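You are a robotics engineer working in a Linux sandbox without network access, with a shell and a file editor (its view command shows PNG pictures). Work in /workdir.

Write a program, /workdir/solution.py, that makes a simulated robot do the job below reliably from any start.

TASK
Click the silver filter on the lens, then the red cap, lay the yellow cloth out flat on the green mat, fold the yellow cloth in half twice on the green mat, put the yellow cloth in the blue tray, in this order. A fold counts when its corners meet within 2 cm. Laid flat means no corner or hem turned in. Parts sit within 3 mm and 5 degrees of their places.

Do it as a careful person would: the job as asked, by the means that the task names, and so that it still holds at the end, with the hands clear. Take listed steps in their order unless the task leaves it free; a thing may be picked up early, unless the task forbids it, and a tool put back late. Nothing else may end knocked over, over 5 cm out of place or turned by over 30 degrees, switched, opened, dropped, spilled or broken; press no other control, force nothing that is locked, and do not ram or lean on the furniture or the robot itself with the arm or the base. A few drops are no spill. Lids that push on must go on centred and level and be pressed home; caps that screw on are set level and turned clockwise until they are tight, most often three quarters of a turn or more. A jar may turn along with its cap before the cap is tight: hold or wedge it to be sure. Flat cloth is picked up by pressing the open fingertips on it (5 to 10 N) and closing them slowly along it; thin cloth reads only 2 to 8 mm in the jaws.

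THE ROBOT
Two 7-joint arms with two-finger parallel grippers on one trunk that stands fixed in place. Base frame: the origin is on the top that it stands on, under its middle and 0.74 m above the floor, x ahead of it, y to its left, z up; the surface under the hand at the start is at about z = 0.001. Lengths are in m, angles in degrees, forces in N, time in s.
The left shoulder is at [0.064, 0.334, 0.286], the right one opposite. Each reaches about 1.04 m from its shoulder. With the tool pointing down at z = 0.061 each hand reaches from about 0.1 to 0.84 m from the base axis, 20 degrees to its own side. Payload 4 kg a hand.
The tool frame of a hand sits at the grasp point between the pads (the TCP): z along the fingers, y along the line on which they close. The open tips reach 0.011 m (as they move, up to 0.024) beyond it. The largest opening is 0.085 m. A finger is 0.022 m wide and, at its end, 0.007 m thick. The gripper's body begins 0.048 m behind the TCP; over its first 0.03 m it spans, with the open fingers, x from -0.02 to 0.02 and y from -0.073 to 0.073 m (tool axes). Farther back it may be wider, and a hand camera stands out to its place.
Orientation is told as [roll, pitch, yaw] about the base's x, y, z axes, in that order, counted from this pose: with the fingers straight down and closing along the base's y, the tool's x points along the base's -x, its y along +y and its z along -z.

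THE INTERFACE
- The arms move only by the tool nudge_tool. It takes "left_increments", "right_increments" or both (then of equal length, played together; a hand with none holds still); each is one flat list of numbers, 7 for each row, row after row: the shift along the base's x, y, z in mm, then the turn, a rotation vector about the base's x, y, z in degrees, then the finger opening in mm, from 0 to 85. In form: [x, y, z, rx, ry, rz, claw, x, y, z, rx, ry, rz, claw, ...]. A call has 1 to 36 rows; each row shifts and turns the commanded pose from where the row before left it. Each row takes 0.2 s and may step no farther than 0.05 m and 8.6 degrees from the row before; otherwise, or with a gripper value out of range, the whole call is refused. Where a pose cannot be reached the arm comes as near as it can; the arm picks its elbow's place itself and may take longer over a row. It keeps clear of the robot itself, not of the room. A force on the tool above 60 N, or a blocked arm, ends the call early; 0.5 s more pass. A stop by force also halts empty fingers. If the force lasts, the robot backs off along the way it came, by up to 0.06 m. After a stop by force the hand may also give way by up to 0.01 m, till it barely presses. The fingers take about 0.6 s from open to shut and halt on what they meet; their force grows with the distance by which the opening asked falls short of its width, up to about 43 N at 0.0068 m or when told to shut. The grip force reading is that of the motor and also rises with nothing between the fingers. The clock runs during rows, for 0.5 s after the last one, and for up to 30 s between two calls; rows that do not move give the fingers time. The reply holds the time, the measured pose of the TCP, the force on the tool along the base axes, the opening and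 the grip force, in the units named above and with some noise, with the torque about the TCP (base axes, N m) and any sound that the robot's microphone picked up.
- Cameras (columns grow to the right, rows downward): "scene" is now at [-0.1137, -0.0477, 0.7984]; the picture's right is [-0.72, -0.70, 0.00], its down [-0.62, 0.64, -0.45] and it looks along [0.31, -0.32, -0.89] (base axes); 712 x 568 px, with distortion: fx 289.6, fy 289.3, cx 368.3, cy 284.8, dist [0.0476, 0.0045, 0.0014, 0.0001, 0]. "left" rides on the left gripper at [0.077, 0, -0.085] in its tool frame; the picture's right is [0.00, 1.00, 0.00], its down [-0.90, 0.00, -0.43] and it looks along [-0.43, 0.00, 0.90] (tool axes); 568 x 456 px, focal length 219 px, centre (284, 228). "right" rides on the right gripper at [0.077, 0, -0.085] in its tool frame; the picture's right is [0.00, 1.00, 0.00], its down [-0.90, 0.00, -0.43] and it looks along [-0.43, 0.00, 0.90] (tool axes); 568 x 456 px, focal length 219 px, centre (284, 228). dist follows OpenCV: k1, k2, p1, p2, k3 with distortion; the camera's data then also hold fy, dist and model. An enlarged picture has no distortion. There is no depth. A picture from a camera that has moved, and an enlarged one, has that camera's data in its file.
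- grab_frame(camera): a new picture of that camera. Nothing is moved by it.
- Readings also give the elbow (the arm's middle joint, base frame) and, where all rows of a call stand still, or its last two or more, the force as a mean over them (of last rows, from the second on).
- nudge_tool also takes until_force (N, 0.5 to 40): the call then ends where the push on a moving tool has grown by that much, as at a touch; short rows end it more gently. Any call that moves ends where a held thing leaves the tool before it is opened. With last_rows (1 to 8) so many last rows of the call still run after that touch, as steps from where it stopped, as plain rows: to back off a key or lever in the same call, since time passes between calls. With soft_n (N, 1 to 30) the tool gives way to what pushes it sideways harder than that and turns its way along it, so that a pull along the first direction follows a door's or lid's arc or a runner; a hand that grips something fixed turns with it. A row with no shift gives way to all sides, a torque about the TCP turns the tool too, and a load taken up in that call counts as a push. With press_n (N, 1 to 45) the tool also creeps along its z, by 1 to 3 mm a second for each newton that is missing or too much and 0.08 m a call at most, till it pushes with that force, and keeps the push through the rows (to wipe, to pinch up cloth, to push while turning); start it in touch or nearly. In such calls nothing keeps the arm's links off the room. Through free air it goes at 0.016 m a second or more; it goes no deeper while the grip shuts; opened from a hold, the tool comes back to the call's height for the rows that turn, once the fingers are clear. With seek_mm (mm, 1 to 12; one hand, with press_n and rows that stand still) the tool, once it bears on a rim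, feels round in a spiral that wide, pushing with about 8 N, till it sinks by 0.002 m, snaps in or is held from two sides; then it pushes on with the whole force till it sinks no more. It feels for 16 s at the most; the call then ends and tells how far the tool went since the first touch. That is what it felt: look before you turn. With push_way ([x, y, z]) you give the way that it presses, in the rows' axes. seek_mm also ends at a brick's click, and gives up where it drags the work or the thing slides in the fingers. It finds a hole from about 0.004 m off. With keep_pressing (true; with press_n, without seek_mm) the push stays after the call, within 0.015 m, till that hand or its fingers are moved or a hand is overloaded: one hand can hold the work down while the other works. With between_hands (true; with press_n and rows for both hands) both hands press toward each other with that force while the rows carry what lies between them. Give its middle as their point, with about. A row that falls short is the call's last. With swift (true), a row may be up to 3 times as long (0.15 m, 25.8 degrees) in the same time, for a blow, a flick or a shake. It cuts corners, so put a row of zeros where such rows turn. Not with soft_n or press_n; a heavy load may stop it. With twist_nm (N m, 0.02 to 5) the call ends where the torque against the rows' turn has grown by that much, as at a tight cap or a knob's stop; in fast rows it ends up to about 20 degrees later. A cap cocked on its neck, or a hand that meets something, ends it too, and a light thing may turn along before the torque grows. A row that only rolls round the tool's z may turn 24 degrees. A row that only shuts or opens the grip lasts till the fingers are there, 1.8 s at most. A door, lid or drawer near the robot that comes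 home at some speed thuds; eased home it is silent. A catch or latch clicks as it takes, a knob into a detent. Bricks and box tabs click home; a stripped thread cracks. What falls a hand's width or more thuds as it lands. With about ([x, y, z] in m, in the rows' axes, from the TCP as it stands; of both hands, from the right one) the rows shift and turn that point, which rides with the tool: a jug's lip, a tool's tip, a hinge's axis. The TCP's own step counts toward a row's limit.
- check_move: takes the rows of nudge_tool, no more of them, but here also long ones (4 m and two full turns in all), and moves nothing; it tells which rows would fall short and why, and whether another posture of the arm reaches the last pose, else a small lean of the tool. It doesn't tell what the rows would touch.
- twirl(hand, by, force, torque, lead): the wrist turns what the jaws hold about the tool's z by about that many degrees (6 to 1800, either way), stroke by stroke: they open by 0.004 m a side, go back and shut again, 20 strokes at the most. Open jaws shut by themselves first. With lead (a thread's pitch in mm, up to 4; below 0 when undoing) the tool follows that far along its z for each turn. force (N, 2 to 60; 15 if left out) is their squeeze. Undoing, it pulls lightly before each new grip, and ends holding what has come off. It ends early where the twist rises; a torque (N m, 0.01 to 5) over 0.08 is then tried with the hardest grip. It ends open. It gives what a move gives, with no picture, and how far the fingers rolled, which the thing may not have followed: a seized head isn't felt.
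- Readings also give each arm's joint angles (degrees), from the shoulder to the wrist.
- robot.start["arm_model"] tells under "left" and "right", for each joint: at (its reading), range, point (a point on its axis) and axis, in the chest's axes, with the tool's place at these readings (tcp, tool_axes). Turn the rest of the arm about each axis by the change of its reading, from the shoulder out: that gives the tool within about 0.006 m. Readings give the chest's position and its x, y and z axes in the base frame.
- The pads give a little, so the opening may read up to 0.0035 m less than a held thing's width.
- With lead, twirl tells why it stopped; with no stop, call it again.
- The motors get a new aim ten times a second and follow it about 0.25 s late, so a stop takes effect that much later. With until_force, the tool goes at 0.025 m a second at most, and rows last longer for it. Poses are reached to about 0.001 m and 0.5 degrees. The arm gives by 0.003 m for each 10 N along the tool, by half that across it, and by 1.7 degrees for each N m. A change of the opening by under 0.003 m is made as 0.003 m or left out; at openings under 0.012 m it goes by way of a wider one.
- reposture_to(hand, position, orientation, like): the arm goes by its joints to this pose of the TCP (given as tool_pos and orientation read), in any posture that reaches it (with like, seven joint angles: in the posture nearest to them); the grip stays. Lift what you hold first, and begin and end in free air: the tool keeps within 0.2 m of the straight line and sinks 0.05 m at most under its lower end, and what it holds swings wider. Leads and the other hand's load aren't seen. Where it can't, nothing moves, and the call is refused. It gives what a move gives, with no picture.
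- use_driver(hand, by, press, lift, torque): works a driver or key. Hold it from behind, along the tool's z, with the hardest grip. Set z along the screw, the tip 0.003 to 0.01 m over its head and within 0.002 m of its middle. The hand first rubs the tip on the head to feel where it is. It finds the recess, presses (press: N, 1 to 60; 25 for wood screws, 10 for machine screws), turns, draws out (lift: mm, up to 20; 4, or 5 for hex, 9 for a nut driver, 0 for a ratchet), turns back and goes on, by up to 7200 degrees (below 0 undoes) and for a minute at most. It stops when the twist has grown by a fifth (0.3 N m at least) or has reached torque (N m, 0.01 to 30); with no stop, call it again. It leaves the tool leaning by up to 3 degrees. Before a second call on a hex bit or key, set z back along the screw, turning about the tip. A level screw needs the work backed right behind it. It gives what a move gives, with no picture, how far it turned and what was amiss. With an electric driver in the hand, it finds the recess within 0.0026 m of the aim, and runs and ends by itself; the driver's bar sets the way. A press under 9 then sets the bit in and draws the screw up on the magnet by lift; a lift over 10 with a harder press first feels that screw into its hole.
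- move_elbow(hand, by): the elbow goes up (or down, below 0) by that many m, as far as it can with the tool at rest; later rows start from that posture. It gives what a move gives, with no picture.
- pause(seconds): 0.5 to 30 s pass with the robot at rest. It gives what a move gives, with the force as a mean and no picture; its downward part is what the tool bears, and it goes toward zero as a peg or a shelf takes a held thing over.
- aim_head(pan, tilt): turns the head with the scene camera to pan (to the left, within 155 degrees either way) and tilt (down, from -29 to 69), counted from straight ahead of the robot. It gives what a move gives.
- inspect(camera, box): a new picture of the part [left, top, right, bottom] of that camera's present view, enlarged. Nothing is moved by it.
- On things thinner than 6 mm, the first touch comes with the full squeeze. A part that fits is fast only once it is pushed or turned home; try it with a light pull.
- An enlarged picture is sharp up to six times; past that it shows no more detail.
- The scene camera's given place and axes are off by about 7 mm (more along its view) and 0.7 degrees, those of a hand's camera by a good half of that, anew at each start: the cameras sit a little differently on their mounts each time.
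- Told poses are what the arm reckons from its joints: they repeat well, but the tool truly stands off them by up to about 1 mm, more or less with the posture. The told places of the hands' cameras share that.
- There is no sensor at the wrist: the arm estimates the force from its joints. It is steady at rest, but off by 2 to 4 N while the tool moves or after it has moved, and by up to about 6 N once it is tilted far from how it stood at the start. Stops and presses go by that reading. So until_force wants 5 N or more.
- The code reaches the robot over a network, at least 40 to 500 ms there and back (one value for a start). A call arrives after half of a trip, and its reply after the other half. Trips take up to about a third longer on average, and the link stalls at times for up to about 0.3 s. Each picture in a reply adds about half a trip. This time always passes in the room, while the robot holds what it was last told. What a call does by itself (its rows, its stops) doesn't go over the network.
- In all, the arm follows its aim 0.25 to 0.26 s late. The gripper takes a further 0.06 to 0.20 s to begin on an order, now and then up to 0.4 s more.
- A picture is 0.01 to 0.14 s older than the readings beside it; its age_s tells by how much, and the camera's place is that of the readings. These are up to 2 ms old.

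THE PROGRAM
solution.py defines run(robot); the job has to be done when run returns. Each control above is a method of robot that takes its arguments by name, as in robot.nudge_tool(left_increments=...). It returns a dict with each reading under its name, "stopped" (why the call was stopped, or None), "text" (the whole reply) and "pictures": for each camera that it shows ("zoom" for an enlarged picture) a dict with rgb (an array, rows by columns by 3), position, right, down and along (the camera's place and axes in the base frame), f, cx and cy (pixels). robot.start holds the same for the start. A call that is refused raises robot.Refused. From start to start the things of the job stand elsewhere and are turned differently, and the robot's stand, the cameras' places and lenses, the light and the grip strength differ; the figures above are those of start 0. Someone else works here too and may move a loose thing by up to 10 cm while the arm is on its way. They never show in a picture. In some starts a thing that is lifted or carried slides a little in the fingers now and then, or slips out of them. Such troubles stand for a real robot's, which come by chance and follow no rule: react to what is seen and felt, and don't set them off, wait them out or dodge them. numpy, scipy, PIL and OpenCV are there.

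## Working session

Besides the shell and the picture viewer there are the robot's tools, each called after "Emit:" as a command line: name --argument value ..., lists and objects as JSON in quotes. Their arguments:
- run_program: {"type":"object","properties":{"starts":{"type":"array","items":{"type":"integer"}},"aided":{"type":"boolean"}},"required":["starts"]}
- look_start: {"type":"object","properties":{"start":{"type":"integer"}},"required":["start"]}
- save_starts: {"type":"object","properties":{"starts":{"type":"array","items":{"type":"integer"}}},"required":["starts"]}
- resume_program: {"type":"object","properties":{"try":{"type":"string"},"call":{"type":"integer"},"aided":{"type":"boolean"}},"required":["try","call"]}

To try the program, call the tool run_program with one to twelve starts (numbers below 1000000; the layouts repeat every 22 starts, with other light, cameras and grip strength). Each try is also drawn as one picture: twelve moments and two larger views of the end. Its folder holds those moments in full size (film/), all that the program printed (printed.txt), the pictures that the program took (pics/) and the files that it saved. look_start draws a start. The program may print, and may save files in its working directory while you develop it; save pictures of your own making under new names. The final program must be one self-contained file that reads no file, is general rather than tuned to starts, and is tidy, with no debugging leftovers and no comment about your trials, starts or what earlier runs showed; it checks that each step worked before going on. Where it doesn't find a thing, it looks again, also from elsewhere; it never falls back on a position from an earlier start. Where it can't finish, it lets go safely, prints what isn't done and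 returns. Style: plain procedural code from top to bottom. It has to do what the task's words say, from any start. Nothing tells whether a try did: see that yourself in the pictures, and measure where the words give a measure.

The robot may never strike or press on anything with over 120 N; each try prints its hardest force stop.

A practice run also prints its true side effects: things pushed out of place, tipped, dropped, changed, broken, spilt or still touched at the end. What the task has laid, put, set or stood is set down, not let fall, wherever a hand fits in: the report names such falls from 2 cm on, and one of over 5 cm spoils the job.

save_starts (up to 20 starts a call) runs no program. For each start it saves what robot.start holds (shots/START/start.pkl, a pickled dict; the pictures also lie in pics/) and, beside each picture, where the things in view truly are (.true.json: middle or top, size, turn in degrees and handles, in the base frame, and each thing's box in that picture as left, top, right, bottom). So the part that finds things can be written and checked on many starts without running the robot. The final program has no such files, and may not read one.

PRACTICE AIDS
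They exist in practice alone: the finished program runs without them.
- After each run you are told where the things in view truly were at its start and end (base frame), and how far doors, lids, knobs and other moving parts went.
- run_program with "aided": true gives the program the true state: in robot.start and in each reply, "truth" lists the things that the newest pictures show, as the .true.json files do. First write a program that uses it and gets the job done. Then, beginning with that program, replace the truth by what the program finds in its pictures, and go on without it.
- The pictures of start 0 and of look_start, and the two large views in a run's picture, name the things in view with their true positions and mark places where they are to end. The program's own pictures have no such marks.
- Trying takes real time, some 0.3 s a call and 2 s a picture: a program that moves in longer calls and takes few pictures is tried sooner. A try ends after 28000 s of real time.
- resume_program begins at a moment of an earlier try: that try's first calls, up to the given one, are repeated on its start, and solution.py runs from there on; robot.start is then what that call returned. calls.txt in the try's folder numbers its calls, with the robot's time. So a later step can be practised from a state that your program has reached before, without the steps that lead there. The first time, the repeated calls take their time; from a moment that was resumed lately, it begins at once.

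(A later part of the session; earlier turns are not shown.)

```bash
cd /workdir; cat src/d_cloth_vision.py src/f_main.py; cat dev/q32.py; cat dev/q22.py; cat dev/mk.sh
```

```text
# ---------------------------------------------------------------- seeing the cloth and the tray

SIDE = 0.35
CELL = 0.001
TRAY_FLOOR_Z, TRAY_RIM_Z = 0.004, 0.028


def top_view(pics, middle, half, z):
    """A map of the level z, each cell from the picture that looks down on it most steeply."""
    points = grid(middle, half, CELL, z)
    slants = [np.where(in_view(pic, points), np.linalg.norm(points[..., :2] - pic['position'][:2], axis=2), np.inf)
              for pic in pics]
    views = np.array([sample(pic, points) for pic in pics])
    view = np.take_along_axis(views, np.argmin(slants, axis=0)[None, ..., None], axis=0)[0]
    return points, view * np.isfinite(np.min(slants, axis=0))[..., None]


def cloth_outline(pics, middle, z=0.004):
    """Points along the edge of the cloth, a millimetre apart and anticlockwise, or None."""
    points, view = top_view(pics, middle, 0.55, z)
    on_wood = np.minimum(*(outside(bench[name], points[..., :2]) for name in ('mat', 'tray'))) > 0
    glare = on_wood & (view[..., 2] > 0.62 * view[..., 1])
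    mask = cv2.morphologyEx(cleaned(is_yellow(view) & ~glare, 3), cv2.MORPH_CLOSE, np.ones((5, 5), np.uint8))
    contours = cv2.findContours(mask, cv2.RETR_EXTERNAL, cv2.CHAIN_APPROX_NONE)[0]
    contour = max(contours, key=cv2.contourArea, default=None)
    if contour is None or cv2.contourArea(contour) * CELL ** 2 < 0.004:
        return None
    edge = points[contour[::-1, 0, 1], contour[::-1, 0, 0], :2]
    run = np.concatenate([[0], np.cumsum(np.linalg.norm(np.diff(edge, axis=0), axis=1))])
    return np.column_stack([np.interp(np.arange(0, run[-1], 0.001), run, values) for values in edge.T])


def area_of(outline):
    """As a share of the whole cloth."""
    return cv2.contourArea(np.float32(outline)) / SIDE ** 2


def bends(outline, reach):
    """At each point of the outline: the heading into the cloth and the angle, between points `reach` mm to each side."""
    ahead, behind = (np.degrees(np.arctan2(*(np.roll(outline, shift, axis=0) - outline).T[::-1])) for shift in (-reach, reach))
    angles = (behind - ahead) % 360
    return ahead + angles / 2, angles


def tips_of(outline):
    """The outline's pointed places, each with the way into the cloth, its angle and whether it is a clean corner."""
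    (ways, angles), (wide_ways, wide_angles) = bends(outline, 30), bends(outline, 75)
    sharpest = np.min([np.roll(angles, shift) for shift in range(-20, 21)], axis=0)
    clean = (np.abs(angles - 92) < 22) & (np.abs(wide_angles - 92) < 20) & (np.abs(wrapped(ways - wide_ways)) < 12)
    return [(outline[i], unit(wide_ways[i] if clean[i] else ways[i]), angles[i], clean[i])
            for i in np.nonzero((angles == sharpest) & (angles < 140))[0]]


def corner_of(outline, outward):
    return outline[np.argmax(outline @ outward)]


def quadrangle(outline):
    """The four corners of a cloth that lies square: near right, far right, far left, near left."""
    turn = rectangle_around(outline)[2]
    return np.array([corner_of(outline, unit(turn + angle)) for angle in (225, 315, 45, 135)])


def look_down(x, y):
    """A picture of the bench round this place, taken from the side of the robot's middle."""
    side = 1 if y < 0.15 else -1
    y += 0.12 * side
    hand = 'left' if y > 0 else 'right'
    park(other(hand))
    return overhead(hand, (x, y), 180 - 90 * side)


def see_cloth():
    lane = bench['lane']
    bench['scene'] = picture('scene')
    pics = [look_down(0.3, lane + y) for y in (0.05, -0.18)]
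    outline = cloth_outline(pics, (0.3, lane))
    if outline is None or outline[:, 1].max() > lane + 0.22:
        pics.append(look_down(0.3, lane + 0.26))
    if outline is None or outline[:, 1].min() < lane - 0.3:
        pics.append(look_down(0.3, lane - 0.4))
    outline = cloth_outline(pics, (0.3, lane)) if len(pics) > 2 else outline
    if outline is None:
        raise Trouble('the cloth is not in view')
    return outline


def cloth_has_moved():
    """Whether, since the last look at the cloth, it has both left some of the mat and covered some."""
    before, now = bench['scene']['rgb'], picture('scene')['rgb']
    return min(cleaned(is_yellow(a) & is_green(b) & ~is_yellow(b), 3).sum() for a, b in ((before, now), (now, before))) > 45


def see_corner(hand, near, outward, within):
    """The cloth's corner that points this way, as the hand's camera sees it from where it is."""
    outline = cloth_outline([picture(hand, [*near, 0], 1.5)], near)
    if outline is not None:
        gaps = np.linalg.norm(outline - near, axis=1)
        if gaps.min() < within:
            corner = corner_of(outline[gaps < within + 0.02], outward)
            if length(corner - near) < within:
                return corner
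    raise Trouble('the cloth is not where it should be')


def is_whole(outline, corner):
    """Whether this corner of a cloth that lies square is pointed, with nothing missing along its two hems."""
    turn = rectangle_around(outline)[2]
    gaps = np.linalg.norm(outline - corner, axis=1)
    nearby = outline[gaps < 0.05] - corner
    missing = sum(min((nearby @ unit(turn + angle + side)).max() for side in (0, 180)) for angle in (0, 90))
    return missing < 0.024 and bends(outline, 14)[1][gaps < 0.012].min() < 127


def lies_flat(outline, least):
    corners = quadrangle(outline)
    sides = np.linalg.norm(corners - np.roll(corners, 1, axis=0), axis=1)
    return (area_of(outline) > least and sides.min() > SIDE - 0.026 and outside(bench['mat'], outline).max() < 0.006
            and all(is_whole(outline, corner) for corner in corners))


def lies_folded(outline, times):
    """Whether the outline is that of the cloth in two or four even layers."""
    corners = quadrangle(outline)
    sides = np.linalg.norm(corners - np.roll(corners, -1, axis=0), axis=1)
    wanted = np.tile([SIDE / 2, SIDE / times], 2)
    return np.abs(sides - wanted).max() < 0.018 and abs(area_of(outline) * 2 ** times - 1.02) < 0.1


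def tray_in(pics, near, within):
    """The rectangle of the tray's rim, or None."""
    points = grid(near, within, 0.002, TRAY_RIM_Z)
    blue = largest_part(cleaned(np.any([is_blue(sample(pic, points)) for pic in pics], axis=0), 3))
    tray = rectangle_around(points[blue > 0][:, :2]) if blue.sum() > 1500 else None
    return tray if tray is not None and 0.2 < tray[3:].min() and tray[3:].max() < 0.32 else None


def find_tray():
    """Where the tray stands, roughly; it is sought beside the mat too."""
    mat = bench['mat']
    tray = tray_in(bench['pics'], mat[:2], 0.75)
    for side in (-1, 1):
        if tray is None:
            tray = tray_in([look_down(0.28, mat[1] + side * 0.4)], mat[:2], 0.75)
    if tray is None:
        raise Trouble('the blue tray is not in view')
    return tray


def see_tray():
    """The tray, from right above it, and that picture."""
    for _ in range(3):
        near = bench['tray'][:2]
        pic = look_down(max(near[0], 0.24), near[1])
        tray = tray_in([pic], near, 0.3)
        bench['tray'] = find_tray() if tray is None else tray
        if tray is not None and length(tray[:2] - near) < 0.04:
            return tray, pic
    raise Trouble('the blue tray is not in view')


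# ---------------------------------------------------------------- the job

def fit_part(name):
    shunned = []
    for tries_left in reversed(range(7)):
        try:
            return click_on(name, shunned)
        except (Trouble, robot.Refused):
            if not tries_left:
                raise
            for hand in HANDS:
                rise(hand)
            survey()


def put_cloth_away(left_to_do):
    """Looks at the cloth and does what comes next, till it lies folded in the tray."""
    bench['tray'] = find_tray()
    choose_workplace()
    folds, laid_out = 0, False       # what the cloth should have had done to it by now
    for round_ in range(18):
        try:
            outline = see_cloth()
            if folds == 2 and lies_folded(outline, 2):
                left_to_do[:] = STEPS[4:]
                into_tray(outline)
                if lies_in_tray():
                    return
            elif folds and lies_folded(outline, 1):
                folds = 2
                fold(outline, 2)
            elif lies_flat(outline, 0.975 - 0.004 * round_):
                left_to_do[:], folds, laid_out = STEPS[3:], 1, False
                fold(outline, 1)
            else:
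                left_to_do[:], folds = STEPS[2:], 0
                laid_out = open_further(outline, laid_out)
        except (Trouble, robot.Refused):
            laid_out = False
            put_cloth_down()
    raise Trouble('too many tries with the cloth')


STEPS = ['click the filter on the lens', 'click the cap on', 'lay the cloth flat', 'fold the cloth twice',
         'put the cloth in the tray']


def run(the_robot):
    global robot
    robot = the_robot
    note(robot.start)
    opening.update(dict.fromkeys(HANDS, 85))
    left_to_do = list(STEPS)
    try:
        survey()
        for name in ('filter', 'cap'):
            fit_part(name)
            left_to_do.pop(0)
        put_cloth_away(left_to_do)
    except (Trouble, robot.Refused) as trouble:
        print(f'Stopped, as {trouble}. Not done: {"; ".join(left_to_do)}.')
    for hand in HANDS:
        rise(hand)
import builtins
def print(*a, **k):
    with open('log.txt', 'a') as f: builtins.print(*a, **k, file=f)
def fold1_mid(outline):
    corners = quadrangle(outline)
    middles = {hand: corners[list(pair)].mean(axis=0) for hand, pair in zip(HANDS, ((0, 1), (3, 2)))}
    across = direction(middles['left'] - middles['right'])
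    inwards = dict(zip(HANDS, (across, -across)))
    way = unit(heading(across) - 90)
    spots = {hand: (middles[hand] + 0.025 * inwards[hand] - 0.002 * way, way) for hand in HANDS}
    pinch(plan_pinches(spots)[1], dict.fromkeys(HANDS, NO_WAY), 40)
    end = np.array([min(bench['far'], 0.44), bench['lane']]); way = unit(0)
    middle, half, yaws = held_line()
    carry([abreast(middle, 0.04, half, yaws)])
    carry([abreast(middle, 0.04, half + 0.012 * across, yaws)], 0.003, until_force=5)
    half = direction(half) * (length(held_line()[1]) - 0.001)
    carry([abreast(middle, 0.2, half, yaws), abreast(end - 0.24 * way, 0.2, half, yaws)])
    carry([abreast(end - back * way, z, half, yaws) for back, z in ((0.24, 0.175), (0.13, 0.11), (0.025, 0.025), (0, 0.009))])
    guide([abreast(end + ahead / 1000 * way, z / 1000 + 0.002, half, yaws, width) for ahead, z, width in ((0, 7, 12), (0, 7, 30), (0, 50, 30))], 0.009)
    clear_hands()
def fold1_v2(outline):
    times = 1
    corners = quadrangle(outline)
    held, ends = (dict(zip(HANDS, corners[list(pair)])) for pair in ((1, 2), (0, 3)))
    way = direction(sum(ends.values()) - sum(held.values()))
    along = {hand: direction(held[other(hand)] - held[hand]) for hand in HANDS}
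    inset = 0.05
    spots = {hand: hem_spot(outline, held[hand] + inset * along[hand], way, times) for hand in HANDS}
    cost, poses = plan_pinches(spots, 0, [{hand: [*(spots[hand][0] + 0.15 * way), 0.012, 0] for hand in HANDS}])
    pinch(poses, dict.fromkeys(HANDS, way), bite(times) + 8, times)
    def targets(expected, within):
        return {hand: see_corner(hand, expected[hand], way - along[hand], within) for hand in HANDS}
    middle, half, yaws = held_line()
    back = np.clip(min(bench['far'] + 0.014, 0.465) - middle[0], 0, 0.15)
    carry([abreast(middle - back * way, 0.23 + 0.005 * times, half, yaws)], 0.02)
    ends = targets({hand: held[hand] + (0.205 - back) * way for hand in HANDS}, 0.06)
    carry([abreast(sum(ends.values()) / 2 - 0.175 * way, 0.13, half, yaws)], 0.02)
    ends = targets(ends, 0.04)
    middle, half = sum(ends.values()) / 2 + [0, -0.004], direction(ends['left'] - ends['right']) * length(half)
    landing, hem, stack = -24 - 4 * times, 6 * times, MAT_Z + 0.002 * times
    def stroke(half, steps):
        return [abreast(middle + ahead / 1000 * way, stack + z / 1000, half, yaws, *width) for ahead, z, *width in steps]
    carry(stroke(half, [(landing - 100, 107), (landing, 7)]))
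    guide(stroke(half, [(landing + 4, 6, 12), (landing + 12, 6, 24), (hem + 6, 5, 24), (hem + 11, 1, 24), (hem + 11, 30, 24)]), 0.009)
    corners = half + (inset - 0.013) * direction(half)
    guide(stroke(corners, [(-33, 40, 24), (-33, 40, 6), (-33, 6, 6), (-8, 5, 6), (-3, 1, 6), (-3, 30, 6)]), 0.009)
    clear_hands()
def fold(outline, times):
    if times == 1:
        mid = int(bench['lens'][0] * 100) % 2
        print('  {%s}' % ('mid' if mid else 'v2'))
        return (fold1_mid if mid else fold1_v2)(outline)
    right, left = quadrangle(outline)[[3, 2]]
    across, inset = direction(left - right), 0.022
    inward = unit(heading(across) - 90)
    spots = {'right': hem_spot(outline, right + inset * across, inward, times), 'left': hem_spot(outline, left - inset * across, inward, times)}
    width = length(left - right)
    hang = SIDE - bite(times) / 1000 + 0.005
    cost, poses = plan_pinches(spots, 0)
    pinch(poses, dict.fromkeys(HANDS, inward), bite(times) + 8, times)
    tcs('pinched')
    middle, half, yaws = held_line()
    end = (right + left) / 2
    carry([abreast(middle + 0.03 * inward, 0.06, half, yaws), abreast(middle + 0.08 * inward, hang - 0.04, half, yaws), abreast(middle + 0.08 * inward, hang + 0.03, half, yaws), abreast(end, hang + 0.03, half, yaws)])
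    tcs('hanging'); scene_zoom([*end, 0.15], 2.5)
    carry([abreast(end + ahead * inward, z, half, yaws) for ahead, z in ((0, hang + 0.005), (0.085, hang - 0.06), (0.215, hang - 0.175))])
    tcs('laid')
    ends = {hand: see_corner(hand, corner + 0.04 * inward, sign * across - inward, 0.05) for hand, sign, corner in zip(HANDS, (-1, 1), (right, left))}
    across = direction(ends['left'] - ends['right'])
    yaws = {hand: yaws[hand] + heading(across) - heading(half) for hand in HANDS}
    inward, half = unit(heading(across) - 90), across * length(half)
    landing = ends['right'] + inset * across + half + (bite(times) / 1000 - 0.003) * inward
    carry([abreast(landing + back * inward, MAT_Z + 0.002 * times + z, half, yaws) for back, z in ((0.09, 0.11), (0.015, 0.025), (0, 0.008), (0, 0.004))])
    tcs('down'); print('  HANDS', str([mm(where(h)[:2]) for h in HANDS] + [mm(ends[h]) for h in HANDS] + [mm(-inward)]).replace(' ', ''), hs())
    let_go(dict.fromkeys(HANDS, inward), bite(times) + 14, press_n=5, push_way=[0, 0, -1])
    clear_hands()
def lies_folded(outline, times): return abs(area_of(outline) * 2 ** times - 1) < 0.2
def into_tray(outline):
    tray = see_tray()[0]
    hand = 'right' if tray[1] < bench['lane'] else 'left'
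    tip, *beside = quadrangle(outline)[[3, 2, 0]]
    inward = direction(sum(direction(corner - tip) for corner in beside))
    place = tip + 0.024 * inward
    plans = []
    for quarter in range(4):
        diagonal = unit(tray[2] + 45 + 90 * quarter)
        turn = wrapped(heading(diagonal) - heading(-inward))
        goals = [{hand: [*(tray[:2] + ahead * diagonal), z, turn]} for ahead, z in ((-0.15, 0.28), (-0.15, 0.255), (-0.085, 0.2), (0.08, 0.04), (0.098, 0.012))]
        cost, poses = plan_pinches({hand: (place, unit(heading(inward) + 90))}, 0, goals[1::3])
        plans.append((cost + (turn / 90) ** 2, poses, goals))
    cost, poses, goals = min(plans, key=lambda plan: plan[0])
    pinch(poses, {hand: NO_WAY}, 85)
    yaw = where(hand)[3]
    lift = [{hand: [*(place + ahead * inward), z, 0]} for ahead, z in ((0.01, 0.04), (0.15, 0.22), (0.15, 0.28))]
    carry([{hand: [*goal[hand][:3], yaw + goal[hand][3]]} for goal in lift + goals[:1]], 0.02)
    scene_zoom([*tray[:2], 0.15], 3)
    carry([{hand: [*goal[hand][:3], yaw + goal[hand][3]]} for goal in goals[1:]], 0.016)
    x, y, _, yaw = where(hand)[:4]
    steps = [(3, 0), (3, 12), (3, 30), (50, 30), (50, 6), (50, 6), (50, 6), (5, 6), (60, 6)]
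    guide([{hand: [x, y, TRAY_FLOOR_Z + z / 1000, yaw, width]} for z, width in steps], 0.009)
def run(r):
    begin(r); watch_cloth(LIMIT)
    _l = lies_in_tray
    def l(): print('  1 lies_in_tray', _l()); return True
    globals()['lies_in_tray'] = l
    try:
        survey(); bench['lens'] = find_part('lens', bench['pics'])
        put_cloth_away([])
    except KeyError: print('LIMIT')
    tcs('end')
import builtins
def print(*a, **k):
    with open('log.txt', 'a') as f: builtins.print(*a, **k, file=f)
_run = run
_guide = guide
def guide(goals, *a, **k):
    import sys
    f = sys._getframe(1)
    if f.f_code.co_name == 'fold':
        tcs('landed'); L = f.f_locals
        print('  HANDS', str([mm(where(h)[:2]) for h in HANDS] + [mm(L['ends'][h]) for h in HANDS] + [mm(L['way'])]).replace(' ', ''))
    r = _guide(goals, *a, **k)
    if f.f_code.co_name == 'fold': tcs('released')
    return r
def run(r):
    watch_cloth(LIMIT)
    trace('click_on', lambda res, n, *_: n + ' #%d' % CALLS[0])
    trace('lies_in_tray')
    try: _run(Counting(r))
    except KeyError: print('LIMIT')
    tcs('end')
#!/bin/bash
# mk.sh [experiment [run whose state is embedded]] : builds solution.py
cd /workdir
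if [ -z "$1" ]; then cat src/*.py > solution.py; else cat src/*.py dev/dbg.py dev/$1.py > solution.py; fi
if [ -n "$2" ]; then python3 -c "
import zlib,base64,glob
print('STATE =', base64.b64encode(zlib.compress(open(glob.glob('runs/$2/**/state.pkl', recursive=True)[0],'rb').read())))" >> solution.py; fi
if [ -n "$3" ]; then echo "$3" >> solution.py; fi
python3 -m py_compile solution.py
```

```bash
cd /workdir; cat src/b_camera.py; sed -n 1,140p src/c_parts.py
```

```text
# ---------------------------------------------------------------- cameras

MAT_Z = 0.002
mounts = {name: np.zeros(6) for name in ('scene',) + HANDS}


def picture(name, aim=None, zoom=1.0):
    """A new picture of a camera, enlarged round the point `aim` if one is given."""
    if aim is None:
        return dict(robot.grab_frame(camera=name)['pictures'][name], name=name)
    pose = where(name)
    axes = tool_axes(pose)
    x, y, z = axes.T @ (np.asarray(aim) - pose[:3]) + [-0.077, 0, 0.085 + TCP_TO_TIP]
    size = np.array([568, 456])
    middle = size / 2 + 219 * np.array([y, -0.9 * x - 0.43 * z]) / max(0.9 * z - 0.43 * x, 0.01)
    corner = np.clip(middle - size / zoom / 2, 0, size - size / zoom)
    box = [int(v) for v in (*corner, *(corner + size / zoom))]
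    return dict(robot.inspect(camera=name, box=box)['pictures']['zoom'], name=name)


def camera_pose(pic, mount=None):
    """Place and axes of the camera, corrected for how it really sits on its mount."""
    mount = mounts[pic['name']] if mount is None else mount
    axes = np.column_stack([pic['right'], pic['down'], pic['along']])
    return pic['position'] + axes @ mount[:3], axes @ Rotation.from_rotvec(mount[3:]).as_matrix()


def radial_stretch(pic, flat):
    k1, k2 = pic.get('dist', (0, 0))[:2]
    r2 = np.sum(flat ** 2, axis=-1, keepdims=True)
    return 1 + k1 * r2 + k2 * r2 ** 2


def to_pixels(pic, points):
    place, axes = camera_pose(pic)
    seen = (np.asarray(points) - place) @ axes
    flat = np.clip(seen[..., :2] / np.maximum(seen[..., 2:], 1e-3), -3, 3)
    return flat * radial_stretch(pic, flat) * pic['f'] + [pic['cx'], pic['cy']] - 0.5


def to_plane(pic, pixels, z, mount=None):
    """Where the rays of these pixels meet the level plane at height z."""
    bent = (np.asarray(pixels) + 0.5 - [pic['cx'], pic['cy']]) / pic['f']
    flat = bent
    for _ in range(5 if 'dist' in pic else 0):
        flat = bent / radial_stretch(pic, flat)
    place, axes = camera_pose(pic, mount)
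    rays = flat @ axes[:, :2].T + axes[:, 2]
    return place[:2] + rays[..., :2] * (z - place[2]) / np.minimum(rays[..., 2:], -1e-3)


def sample(pic, points, image=None):
    """Colours (or another image's values) at a grid of points; black where the picture ends."""
    pixels = to_pixels(pic, points).astype(np.float32)
    return cv2.remap(pic['rgb'] if image is None else image, pixels[..., 0], pixels[..., 1], cv2.INTER_LINEAR)


def in_view(pic, points):
    """Whether the points lie in the picture, clear of the camera's own open gripper."""
    pixels = to_pixels(pic, points)
    inside = np.all((pixels > 1) & (pixels < np.array(pic['rgb'].shape[1::-1]) - 2), axis=-1)
    sideways, downward = np.moveaxis((pixels - [pic['cx'], pic['cy']]) / pic['f'], -1, 0)
    return inside & ((pic['name'] == 'scene') | (downward < np.where(np.abs(sideways) < 0.34, 0.66, 0.15)))


def grid(middle, half, cell, z):
    """Points of a level square; a cell's [column, row] counts along [x, y]."""
    steps = np.arange(-round(half / cell), round(half / cell) + 1) * cell
    x, y = np.meshgrid(middle[0] + steps, middle[1] + steps)
    return np.dstack([x, y, np.full_like(x, z)])


def channels(rgb):
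    return [channel.astype(np.float32) + 1 for channel in np.moveaxis(rgb, -1, 0)]


def is_green(rgb):
    r, g, b = channels(rgb)
    return (g > 1.12 * r) & (g > 1.04 * b) & (g > 35)


def is_yellow(rgb):
    r, g, b = channels(rgb)
    glaring = (g > 215) & (r > 0.88 * g) & (g - b > 0.8 * (r - b)) & (b < 0.82 * g)
    return glaring | (2 * g - r - b > 0.2 * g) & (r > 0.93 * g) & (b < 0.66 * g) & (g > 25)


def is_blue(rgb):
    r, g, b = channels(rgb)
    return (b > 1.45 * r) & (b > 1.15 * g) & (b > 35)


def is_red(rgb):
    r, g, b = channels(rgb)
    return (r > 1.6 * g) & (g < 1.28 * b) & (r > 90)


def is_wood(rgb):
    r, g, b = channels(rgb)
    return (r > 1.1 * g) & (r < 1.6 * g) & (g > 1.12 * b) & (2 * g - r - b < 0.18 * g) & (r > 70)


def is_bare(rgb):
    return is_wood(rgb) | is_green(rgb) | is_yellow(rgb)


def cleaned(mask, size):
    return cv2.morphologyEx(mask.astype(np.uint8), cv2.MORPH_OPEN, np.ones((size, size), np.uint8))


def largest_part(mask):
    count, labels, stats, _ = cv2.connectedComponentsWithStats(mask)
    return (labels == 1 + np.argmax(stats[1:, cv2.CC_STAT_AREA])).astype(np.uint8) if count > 1 else mask


# ---------------------------------------------------------------- mat, tray and the cameras' mounts

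def rectangle_around(points):
    """The smallest rectangle round the points: [x, y, turn within 45 degrees, length along x, along y]."""
    (x, y), (a, b), turn = cv2.minAreaRect(np.float32(points))
    quarters = round(turn / 90)
    return np.array([x, y, turn - 90 * quarters, *((b, a) if quarters % 2 else (a, b))])


def outside(rectangle, points):
    """How far the points lie outside the rectangle; negative inside."""
    offset = np.asarray(points) - rectangle[:2]
    along = np.abs(offset @ unit(rectangle[2])) - rectangle[3] / 2
    across = np.abs(offset @ unit(rectangle[2] + 90)) - rectangle[4] / 2
    return np.maximum(along, across)


def rough_mat(pics):
    points = grid((0.25, 0), 1.0, 0.004, MAT_Z)
    views = [sample(pic, points) for pic in pics]
    green = cleaned(np.any([is_green(view) for view in views], axis=0), 7)
    yellow = cleaned(np.any([is_yellow(view) for view in views], axis=0), 7)
    green &= largest_part(cv2.dilate(green | yellow, np.ones((9, 9), np.uint8)))
    return rectangle_around(points[green > 0][:, :2]) if green.sum() > 4000 else None


def mat_edge_pixels(pic):
    """Pixels, to a fraction, at which the green of the mat meets the wood."""
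    rgb = cv2.GaussianBlur(pic['rgb'], (0, 0), 0.8)
    r, g, b = channels(rgb)
    greenness = g - r
    green, wood = cleaned(is_green(rgb), 3) > 0, cleaned(is_wood(rgb), 3) > 0
    found = []
    for step in ((0, 1), (0, -1), (1, 0), (-1, 0)):
        def ahead(image, count):
            return np.roll(image, (-count * step[0], -count * step[1]), axis=(0, 1))
        level = (ahead(greenness, -3) + ahead(greenness, 4)) / 2
        here, there = greenness - level, ahead(greenness, 1) - level
        edge = ahead(green, -3) & ahead(wood, 4) & (here >= 0) & (there < 0)
        rows, columns = np.nonzero(edge[5:-5, 5:-5])
        part = (here / np.maximum(here - there, 1e-3))[rows + 5, columns + 5]
        found.append(np.column_stack([columns + 5 + step[1] * part, rows + 5 + step[0] * part]))
    return np.vstack(found)[::3]


def calibrate(pics, mat):
    """Finds the mounts, and the mat, for which all pictures agree on the mat's edges."""
    edges = [mat_edge_pixels(pic) for pic in pics]
    spread = np.concatenate([[0.007] * 3 + [0.012] * 3] + [[0.004] * 3 + [0.007] * 3] * 2)

    def misses(values, pic, pixels):
        mount = values[5:].reshape(3, 6)[list(mounts).index(pic['name'])]
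        return outside(values[:5], to_plane(pic, pixels, MAT_Z, mount))

    values = np.concatenate([mat, *mounts.values()])
    for gate in (0.04, 0.012, 0.003):
        kept = [(pic, edge[np.abs(misses(values, pic, edge)) < gate]) for pic, edge in zip(pics, edges)]

        def errors(values):
            edge_errors = [misses(values, pic, edge) * (0.3 if 'dist' in pic else 1) for pic, edge in kept]
            return np.concatenate(edge_errors + [0.001 * values[5:] / spread])
        scale = np.concatenate([[0.005, 0.005, 1, 0.005, 0.005], spread])
        values = least_squares(errors, values, loss='soft_l1', f_scale=gate / 4, x_scale=scale, max_nfev=15).x
    mounts.update(zip(mounts, values[5:].reshape(3, 6)))
    return values[:5]


# ---------------------------------------------------------------- finding the lens, the filter and the cap

SIZE = {'lens': (0.023, 0.066), 'filter': (0.025, 0.022), 'cap': (0.025, 0.014)}      # radius, height
RIMS = {      # radius, depth under the top, and the arc that shows well, counted from the side away from the camera
    'lens': [(0.0212, 0, -90, 90)],
    'filter': [(0.0185, 0, -180, 180), (0.0213, 0, -70, 70)],
    'cap': [(0.025, 0, -104, 104), (0.025, 0.014, 112, 248)]}


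def likeness(name, pic, places, top):
    """From 0 to 1: how well this picture shows the part at each of the places, with its top at this height."""
    radius, height = SIZE[name]
    around = np.array([unit(angle) for angle in range(0, 360, 30)])
    far = (places - pic['position'][:2]) @ around.T > 0

    def ring(size, z):
        points = np.dstack([places[:, None] + size * around, np.broadcast_to(z, far.shape)])
        return sample(pic, points)
    outline = np.where(far, top, 0.0)
    outer, inner = ring(radius + 0.009, outline), ring(radius - 0.008, np.where(far, top, top - height))
    light = np.median(outer.sum(axis=2), axis=1)[:, None]
    if name == 'cap':
        score = is_red(inner).mean(axis=1) * (1 - is_red(outer).mean(axis=1))
    elif name == 'lens':
        glass = ring(0.011, top).astype(float)
        tint = np.minimum(0.5 + (glass[..., 2] > 1.1 * glass[..., 0]).mean(axis=1), 1)
        score = (inner.sum(axis=2) < 0.5 * light).mean(axis=1) * tint * is_bare(outer).mean(axis=1)
    else:
        glass, rim = ring(0.011, top).astype(float), ring(radius - 0.003, top).astype(float)
        silver = (rim[..., 2] > 0.62 * rim[..., 0]) & (rim.sum(axis=2) > 0.85 * light) & ~is_green(rim)
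        score = (glass.sum(axis=2) < 0.7 * light).mean(axis=1) * silver.mean(axis=1) * is_bare(outer).mean(axis=1)
    return score * in_view(pic, np.column_stack([places, np.full(len(places), top)]))


def find_part(name, pics, near=(0.2, -0.1), within=0.6, top=None):
    """The place where the pictures show the part, or None."""
    top = SIZE[name][1] if top is None else top
    points = grid(near, within, 0.0025, top)
    blobs = 0
    for pic in pics:
        view = sample(pic, points)
        odd = np.float32(is_red(view) if name == 'cap' else ~is_bare(view) | (view.sum(axis=2) < 260))
        blobs += (cv2.blur(odd, (11, 11)) > 0.6) & (cv2.blur(odd, (41, 41)) < 0.65) & in_view(pic, points)
    places = points[blobs >= min(2, len(pics))][:32000, :2]
    if len(places) == 0:
        return None
    score = np.sort([likeness(name, pic, places, top) for pic in pics], axis=0)[-3:].mean(axis=0)
    best = (score > 0.9 * score.max()) & (np.linalg.norm(places - places[np.argmax(score)], axis=1) < 0.015)
    return places[best].mean(axis=0) if score.max() > 0.55 else None


def rim_centre(name, pic, near):
    """The exact middle of a part's top, near this point, or None; the rim's size tells how far away it is."""
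    cell, half = 0.00025, 0.04
    view = cv2.GaussianBlur(np.sqrt(sample(pic, grid(near, half, cell, near[2])).astype(np.float32)), (0, 0), 1.6)
    slopes = np.gradient(view, axis=(1, 0))
    camera = camera_pose(pic)[0]
    away = near - camera
    rim = np.array([[*unit(heading(away) + angle), radius, depth]
                    for radius, depth, first, last in RIMS[name] for angle in np.arange(first + 2, last, 4)])
    outward = rim[:, :2]
    marks = (away[:2] + rim[:, 2:3] * outward) * away[2] / (away[2] - rim[:, 3:]) - away[:2]

    best = np.array([0.0, 0.0, 1.0])      # shift along x and y, and scale
    for steps, step in (((16, 16, 4), (6e-4, 6e-4, 0.02)), ((4, 4, 5), (2e-4, 2e-4, 0.005)), ((3, 3, 4), (6e-5, 6e-5, 0.0012))):
        tries = best + np.mgrid[[slice(-n, n + 1) for n in steps]].reshape(3, -1).T * step
        cells = np.float32((tries[:, None, :2] + tries[:, None, 2:] * marks + half) / cell)
        across = sum(cv2.remap(slope, cells, None, cv2.INTER_CUBIC) * part[:, None] for slope, part in zip(slopes, outward.T))
        edges = np.linalg.norm(across, axis=2)
        pick = np.argmax(np.sqrt(edges).mean(axis=1))
        best = tries[pick]
    if np.mean(edges[pick] > 0.15) < 0.75:
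        return None
    return camera + (near + [best[0], best[1], 0] - camera) / best[2]


# ---------------------------------------------------------------- keeping clear

HAND_BALLS = np.array([      # x, y, z from the fingertips in the tool's axes, and radius
    [0, 0.04, -0.018, 0.012], [0, -0.04, -0.018, 0.012], [0, 0.046, -0.048, 0.014], [0, -0.046, -0.048, 0.014],
    [0, 0.052, -0.09, 0.02], [0, -0.052, -0.09, 0.02], [0, 0, -0.105, 0.036], [0, 0, -0.15, 0.042],
    [0, 0, -0.2, 0.046], [0, 0, -0.26, 0.046], [0, 0, -0.33, 0.048],
    [0.078, 0, -0.125, 0.028], [0.045, 0, -0.2, 0.045], [-0.034, 0, -0.128, 0.028]])


def column(bottom, top, radius):
    around = radius * np.array([[*unit(angle), 0] for angle in range(0, 360, 15)])
    return np.vstack([middle + around for middle in np.linspace(bottom, top, int(length(np.subtract(top, bottom)) / 0.01) + 1)])


def robot_surfaces():
    """Points on the camera mast and on the arms' feet."""
    plate = np.mgrid[-0.11:0.075:20j, -0.026:0.026:6j, 0.087:0.107:3j].reshape(3, -1).T
    feet = [column([*foot, 0], [*foot, 0.33], 0.048) for foot in FOOT.values()]
    return np.vstack([column([0, 0, 0], [0, 0, 0.045], 0.052), column([0, 0, 0.05], [0, 0, 0.08], 0.04), plate,
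                      column([0, 0, 0.11], [-0.1, 0, 0.75], 0.022), *feet])


def clutter(pics):
    """Points that may be filled by things on the bench: no picture sees the bare bench through them."""
    ground = grid((0.25, 0), 1.0, 0.01, 0)
    filled, found = ground[..., 0] > 0.02, []
    for z in np.arange(0.015, 0.14, 0.02):
        points = ground + z * UP
        filled &= ~np.any([is_bare(sample(pic, points)) & in_view(pic, points) for pic in pics], axis=0)
        found.append(points[filled])
    return np.vstack(found)


def strains(poses, obstacles):
    """For the hands' poses: numbers that grow as joints near their limits, and arms near obstacles or each other."""
    balls, found = [], []
    for hand, pose in poses.items():
        shoulder, elbow, wrist, excess = arm_points(hand, pose)
        outer = np.vstack([np.column_stack([pose[:3] + HAND_BALLS[:, :3] @ tool_axes(pose).T, HAND_BALLS[:, 3]]),
                           np.linspace([*wrist, 0.046], [*elbow, 0.05], 6)])
        gaps = obstacles.query(outer[:, :3], distance_upper_bound=0.1)[0] - outer[:, 3]
        found += [excess, np.maximum(1 - gaps / 0.03, 0) ** 1.5]
        balls.append(np.vstack([outer, np.linspace([*elbow, 0.05], [*shoulder, 0.05], 7)[1:]]))
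    if len(balls) == 2:
        a, b = balls
        gaps = np.linalg.norm(a[:, None, :3] - b[:, :3], axis=2) - a[:, 3:] - b[:, 3]
        found.append(np.maximum(1 - gaps.min(axis=1) / 0.045, 0) ** 1.5)
    return np.concatenate(found)


def crowding(hand, poses, obstacles):
    return sum(np.sum(strains({hand: pose}, obstacles) ** 2) for pose in poses)


def eased(wanted, before, obstacles):
    """The wanted poses, leant and turned no more than the joints and the room ask, and close to the poses before."""
    def with_change(change):
        return {hand: wanted[hand] + [0, 0, 0, *part] for hand, part in zip(wanted, change.reshape(-1, 3))}

    start = np.concatenate([[0, *(before[hand] - wanted[hand])[4:]] for hand in wanted])

    def errors(step):
```

```bash
cd /workdir; sed -n 140,330p src/c_parts.py; cat dev/dbg.py
```

```text
    def errors(step):
        return np.concatenate([(start + step) / 25, step / 40, strains(with_change(start + step), obstacles)])
    return with_change(start + least_squares(errors, 0 * start, x_scale=10, xtol=1e-3, ftol=1e-3, max_nfev=30).x)


# ---------------------------------------------------------------- looking round

bench = {}      # the last look round: its pictures, the mat and the clutter; later also the lens
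PARKED = {'right': np.array([0.36, -0.45, 0.3, 180, 0, 0]), 'left': np.array([0.33, 0.28, 0.33, 90, 0, 0])}


def set_opening(hand, width):
    move({hand: [gripping(where(hand), width)]})


def rise(hand, z=0.18):
    """Straight up, if the hand is lower than z."""
    pose = where(hand)
    if pose[2] < z - 0.005:
        move({hand: [at_height(pose, z)]})


def park(hand):
    rise(hand)
    if length(where(hand)[:3] - PARKED[hand][:3]) > 0.02:
        swing(hand, PARKED[hand])


def overhead(hand, place, yaw, z=0.3):
    """A picture of the open hand's camera, looking almost straight down on this place."""
    rise(hand)
    if opening[hand] < 85:
        set_opening(hand, 85)
    swing(hand, wound(hand, [*place, z, yaw, *(-20 * unit(yaw))]))
    return picture(hand)


def survey():
    """Looks over the whole bench with all three cameras."""
    park('left')
    pics = [overhead('right', (0.3, y), yaw) for y, yaw in ((-0.1, 90), (-0.42, 90), (-0.42, 270), (-0.12, 270))]
    park('right')
    pics.append(picture('scene'))
    pics += [overhead('left', (0.3, y), yaw, 0.27) for y, yaw in ((-0.18, 90), (-0.18, 180), (-0.03, 250))]
    park('left')
    mat = rough_mat(pics)
    if mat is None:
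        raise Trouble('the green mat is not in view')
    bench.update(mat=calibrate(pics, mat), clutter=clutter(pics), pics=pics)


# ---------------------------------------------------------------- clicking the parts on

STACK_TOP = {'lens': 0.066, 'filter': 0.078, 'cap': 0.082}      # height of the lens with the parts on it
BELOW = {'filter': 'lens', 'cap': 'filter'}
JAWS = 68


def backed_off(pose, back, aside=0.0):
    """The pose drawn back along the fingers and, by `aside`, away from the camera's side."""
    axes = tool_axes(pose)
    return pose - [*(back * axes[:, 2] + aside * axes[:, 0]), 0, 0, 0]


def placed(pose, place):
    return np.array([*place[:2], *pose[2:]])


def plan_carry(part, lens, shunned):
    """The hand, and its poses at the part and on the lens, that keep best clear; both lean alike, so the part stays level.

    `part` and `lens` are the fingertips' places; `shunned` lists yaws at which the hand did not get down to the part."""
    cap = find_part('cap', bench['pics'])
    points = np.vstack([bench['clutter'], column([*lens[:2], 0], lens + 0.01 * UP, 0.025)]
                       + ([] if cap is None else [column([*cap, 0], [*cap, SIZE['cap'][1]], 0.025)]))

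    def obstacles(place):
        return cKDTree(np.vstack([robot_surfaces(), points[np.linalg.norm(points[:, :2] - place[:2], axis=1) > 0.04]]))

    def options(hand, place, lean, aside, tree):
        tip = place + 0.011 * abs(np.sin(np.radians(lean))) * UP
        poses = [wound(hand, [*tip, yaw, *(lean * unit(yaw))]) for yaw in range(0, 360, 15)]
        costs = [crowding(hand, [pose, backed_off(pose, 0.08, aside), at_height(pose, 0.18)], tree) for pose in poses]
        return [(cost, pose) for cost, pose in zip(costs, poses) if cost < 4]

    at_part, at_lens = obstacles(part), obstacles(lens)
    plans = []
    for hand in HANDS:
        for lean in range(-20, 21, 4):
            puts = options(hand, lens, lean, 0.03, at_lens)
            for pick_cost, pick in options(hand, part, lean, 0.0, at_part):
                pick_cost += 3 * sum(abs(unit(pick[3]) @ unit(yaw)) > 0.85 for yaw in shunned)
                for put_cost, put in puts:
                    twist = abs(put[3] - azimuth(hand, put) - pick[3] + azimuth(hand, pick))
                    cost = pick_cost + put_cost + (lean / 20) ** 2 + (twist / 150) ** 2 + 0.15 * (hand == 'left')
                    plans.append((cost, hand, pick, put))
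    plans = sorted(plans, key=lambda plan: plan[0])[:60]
    on_the_way = [cost + crowding(hand, np.linspace(at_height(pick, 0.14), at_height(put, 0.14), 6)[1:-1], at_lens)
                  for cost, hand, pick, put in plans]
    if min(on_the_way, default=np.inf) > 8:
        raise Trouble('the part is out of reach')
    return plans[np.argmin(on_the_way)][1:]


def press_down(hand, force, rows):
    """Presses straight down for a while; tells whether something snapped in."""
    play({hand: [[0, 0, 0, 0, 0, 0, opening[hand]]] * rows}, press_n=force, push_way=[0, 0, -1])
    return 'snap' in readings['text']


def look_at(name, hand, near):
    return rim_centre(name, picture(hand, near, 3), np.array(near))


def holds_part(hand):
    return 0.042 < readings[hand + '_gripper_width'] < 0.056


def lower_gently(hand, pose):
    move({hand: [shifted(pose, z=0.03)]})
    move({hand: [pose]}, step=0.005, until_force=10)


def locate_parts(name):
    """The middles of the tops of this part and of the one that it goes on, from the last look round."""
    below, pics = BELOW[name], bench['pics']
    lens = bench['lens'] if 'lens' in bench else find_part(below, pics, top=STACK_TOP[below])
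    part = find_part(name, pics)
    if part is not None and lens is not None:
        return np.append(part, SIZE[name][1] + MAT_Z * (outside(bench['mat'], part) < 0)), np.append(lens, STACK_TOP[below])
    part = find_part(name, pics, top=STACK_TOP[name] + 0.003)
    if part is None:
        raise Trouble(f'the {name} or the lens is not in view')
    return np.append(part, STACK_TOP[name] + 0.003), np.append(part, STACK_TOP[below])


def click_on(name, shunned):
    height = SIZE[name][1] - 0.001
    part, lens = locate_parts(name)
    bench.pop('lens', None)
    hand, pick, put = plan_carry(part - height * UP, np.append(lens[:2], STACK_TOP[name] - height), shunned)
    park(other(hand))
    rise(hand)
    swing(hand, at_height(pick, 0.18))

    move({hand: [gripping(backed_off(pick, 0.08), JAWS)]})
    part = look_at(name, hand, part)
    if part is None:
        raise Trouble(f'the {name} is no longer where it was')
    pick = placed(pick, part)
    lower_gently(hand, pick)
    set_opening(hand, 0)
    grip_to_top = part[2] - where(hand)[2]
    if not holds_part(hand):
        if where(hand)[2] > pick[2] + 0.006:
            shunned.append(pick[3])
        set_opening(hand, JAWS)
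        raise Trouble(f'the fingers missed the {name}')

    over = backed_off(put, 0.08, 0.03)
    move({hand: [at_height(pick, 0.14), at_height(over, 0.14), over]}, step=0.025)
    held = look_at(name, hand, where(hand)[:3] + grip_to_top * UP) if holds_part(hand) else None
    lens = look_at(BELOW[name], hand, lens)
    if held is None or lens is None:
        if holds_part(hand):
            move({hand: [at_height(over, 0.14), at_height(pick, 0.14)]}, step=0.025)
            lower_gently(hand, shifted(pick, z=-0.001))
        set_opening(hand, JAWS)
        raise Trouble(f'the {name} has slipped or the lens has moved')
    put = shifted(where(hand), (lens - held)[:2], lens[2] - held[2] + SIZE[name][1])
    move({hand: [shifted(put, z=0.025), shifted(put, z=0.004)]}, step=0.015)
    snapped = press_down(hand, 24, 10)
    set_opening(hand, JAWS)

    put = placed(at_height(put, STACK_TOP[name]), lens)
    for presses in range(5):
        move({hand: [backed_off(put, 0.07)]})
        top = look_at(name, hand, put[:3])
        if top is None or length((top - lens)[:2]) > 0.0035:
            raise Trouble(f'the {name} is not centred on the lens')
        if snapped:
            bench['lens'] = top[:2]
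            return
        if presses == 4:
            raise Trouble(f'the {name} has not clicked home')
        low_corner = 0.008 * np.clip(put[4:] @ unit(put[3]) / 3, -1, 1) * unit(put[3])
        move({hand: [gripping(shifted(placed(put, top), low_corner, z), 36) for z in (0.04, 0.012)]})
        snapped = press_down(hand, 32, 12) or abs(where(hand)[2] - STACK_TOP[name]) < 0.003
        move({hand: [gripping(shifted(put, z=0.02), 36), gripping(shifted(put, z=0.03), JAWS)]})

np.set_printoptions(precision=4, suppress=True, linewidth=200)
_play = play
def play(rows, **options):
    ok = _play(rows, **options)
    extra = [l for l in readings['text'].split('\n') if not l.startswith(('time', 'left_', 'right_', 'chest', 'head', 'left joints', 'right joints'))]
    if [e for e in extra if not e.startswith("stops so")] and 'as much as was asked' not in extra[0]: print('   !', readings['time'], str([e for e in extra if not e.startswith("stops so")])[:200])
    return ok
def say(h, tag=''):
    r = readings
    print(tag, 't', r['time'], h, where(h), 'F', r[h + '_force'], 'w', r[h + '_gripper_width'], r[h + '_grip_force'], 'q', r[h + '_joint angles'])
def truth(r, name='yellow cloth'):
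    for t in r.get('truth', []):
        if t['name'] == name: return t
def begin(r):
    global robot
    robot = Counting(r)
    note(robot.start if 'left_tool_pos' in robot.start else robot.pause(seconds=0.5))
    for h in HANDS: opening[h] = 0.0 if readings[h + '_grip_force'] > 5 else min(85.0, 1000 * readings[h + '_gripper_width'])
def trace(name, show=None):
    f = globals()[name]
    def w(*a, **k):
        r = f(*a, **k)
        print('  %.0f' % readings.get('time', 0), name, show(r, *a, **k) if show else r)
        return r
    globals()[name] = w
def tc(tag=''):
    t = truth(robot.grab_frame(camera='scene'))
    if t: print('  TRUE', tag, t['own_corners'], t['lies_open'], t['top_z'])
def rp(p): return [round(float(v), 3) for v in p[:3]] + [round(float(v)) for v in p[3:]]
def hs(): return [(rp(where(h)), readings[h + '_gripper_width'], readings[h + '_grip_force']) for h in HANDS]
def quick_survey():
    pics = [dict(robot.start['pictures'][n], name=n) for n in ('scene', 'left', 'right')]
    park('left'); pics += [overhead('right', (0.3, -0.25), 90)]
    bench.update(mat=calibrate(pics, rough_mat(pics)), clutter=clutter(pics), pics=pics)
    bench['lens'] = np.array(truth(robot.start, 'zoom lens')['centre'][:2])
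import pickle, zlib, base64
def save_state():
    pickle.dump(({k: v for k, v in bench.items() if k != 'pics'}, mounts), open('state.pkl', 'wb'))
def restore():
    b, m = pickle.loads(zlib.decompress(base64.b64decode(STATE)))
    bench.update(b, pics=[]); mounts.update(m)
def scene_zoom(p, mag=2.5):
    P = dict(robot.grab_frame(camera='scene')['pictures']['scene'], name='scene') if 'SC' not in globals() else SC
    globals()['SC'] = P
    u = to_pixels(P, np.array(p, float)); s = np.array([712, 568]) / mag
    c = np.clip(u - s / 2, 0, [712, 568] - s)
    t = truth(robot.inspect(camera='scene', box=[int(v) for v in (*c, *(c + s))]))
    if t: print('  TRUE', t['own_corners'], t['lies_open'], t['top_z'])
_T = Trouble
class Trouble(_T):
    def __init__(s, m):
        super().__init__(m); print('  TROUBLE %.0f' % readings.get('time', 0), m, str(hs()).replace(' ', ''))
def mm(a): return (1000 * np.array(a)).round().astype(int).tolist()
def watch_cloth(limit=99):
    n = [0]
    def sc(O):
        t = truth(robot.grab_frame(camera='scene')); save_state()
        Q = quadrangle(O); n[0] += 1
        out = 'a%.3f' % area_of(O), mm(np.linalg.norm(Q - np.roll(Q, -1, 0), axis=1)), t and (t['lies_open'], mm(t['own_corners']))
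        out = str(out).replace(' ', '').replace("'", '')
        if n[0] > limit: print('  see_cloth', out); raise KeyError
        return '#%d ' % CALLS[0] + out
    trace('see_cloth', lambda r: sc(r))
    _p = pinch
    def p(poses, *a):
        import sys
        print('   ', sys._getframe(1).f_code.co_name, str([(*mm(q[:2]), *rp(q)[3:]) for q in poses.values()]).replace(' ', ''), end=' ')
        _p(poses, *a); print([round(1e4 * readings[h + '_gripper_width']) for h in poses])
    globals()['pinch'] = p
    _l = let_go
    def l(inw, width=46, lift=0.08, **o):
        if lift == 0.02: print('miss', list(inw), end=' ')
        _l(inw, width, lift, **o)
    globals()['let_go'] = l
    _d = put_cloth_down
    def d():
        import sys
        if not isinstance(sys.exc_info()[1], _T):
            import traceback; print('  REFUSED', sys.exc_info()[1], [f.name for f in traceback.extract_tb(sys.exc_info()[2])])
        _d()
    globals()['put_cloth_down'] = d
CALLS = [0]
class Counting:
    def __init__(s, r): s.r = r; s.start = r.start; s.Refused = r.Refused
    def __getattr__(s, n):
        def f(**k):
            out = getattr(s.r, n)(**k); CALLS[0] += 1
            return out
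        return f
def tcs(tag=''):
    t = truth(robot.grab_frame(camera='scene'))
    print('  TRUE', tag, t and str(mm(t['own_corners'])).replace(' ', ''), t and t['lies_open'])
```

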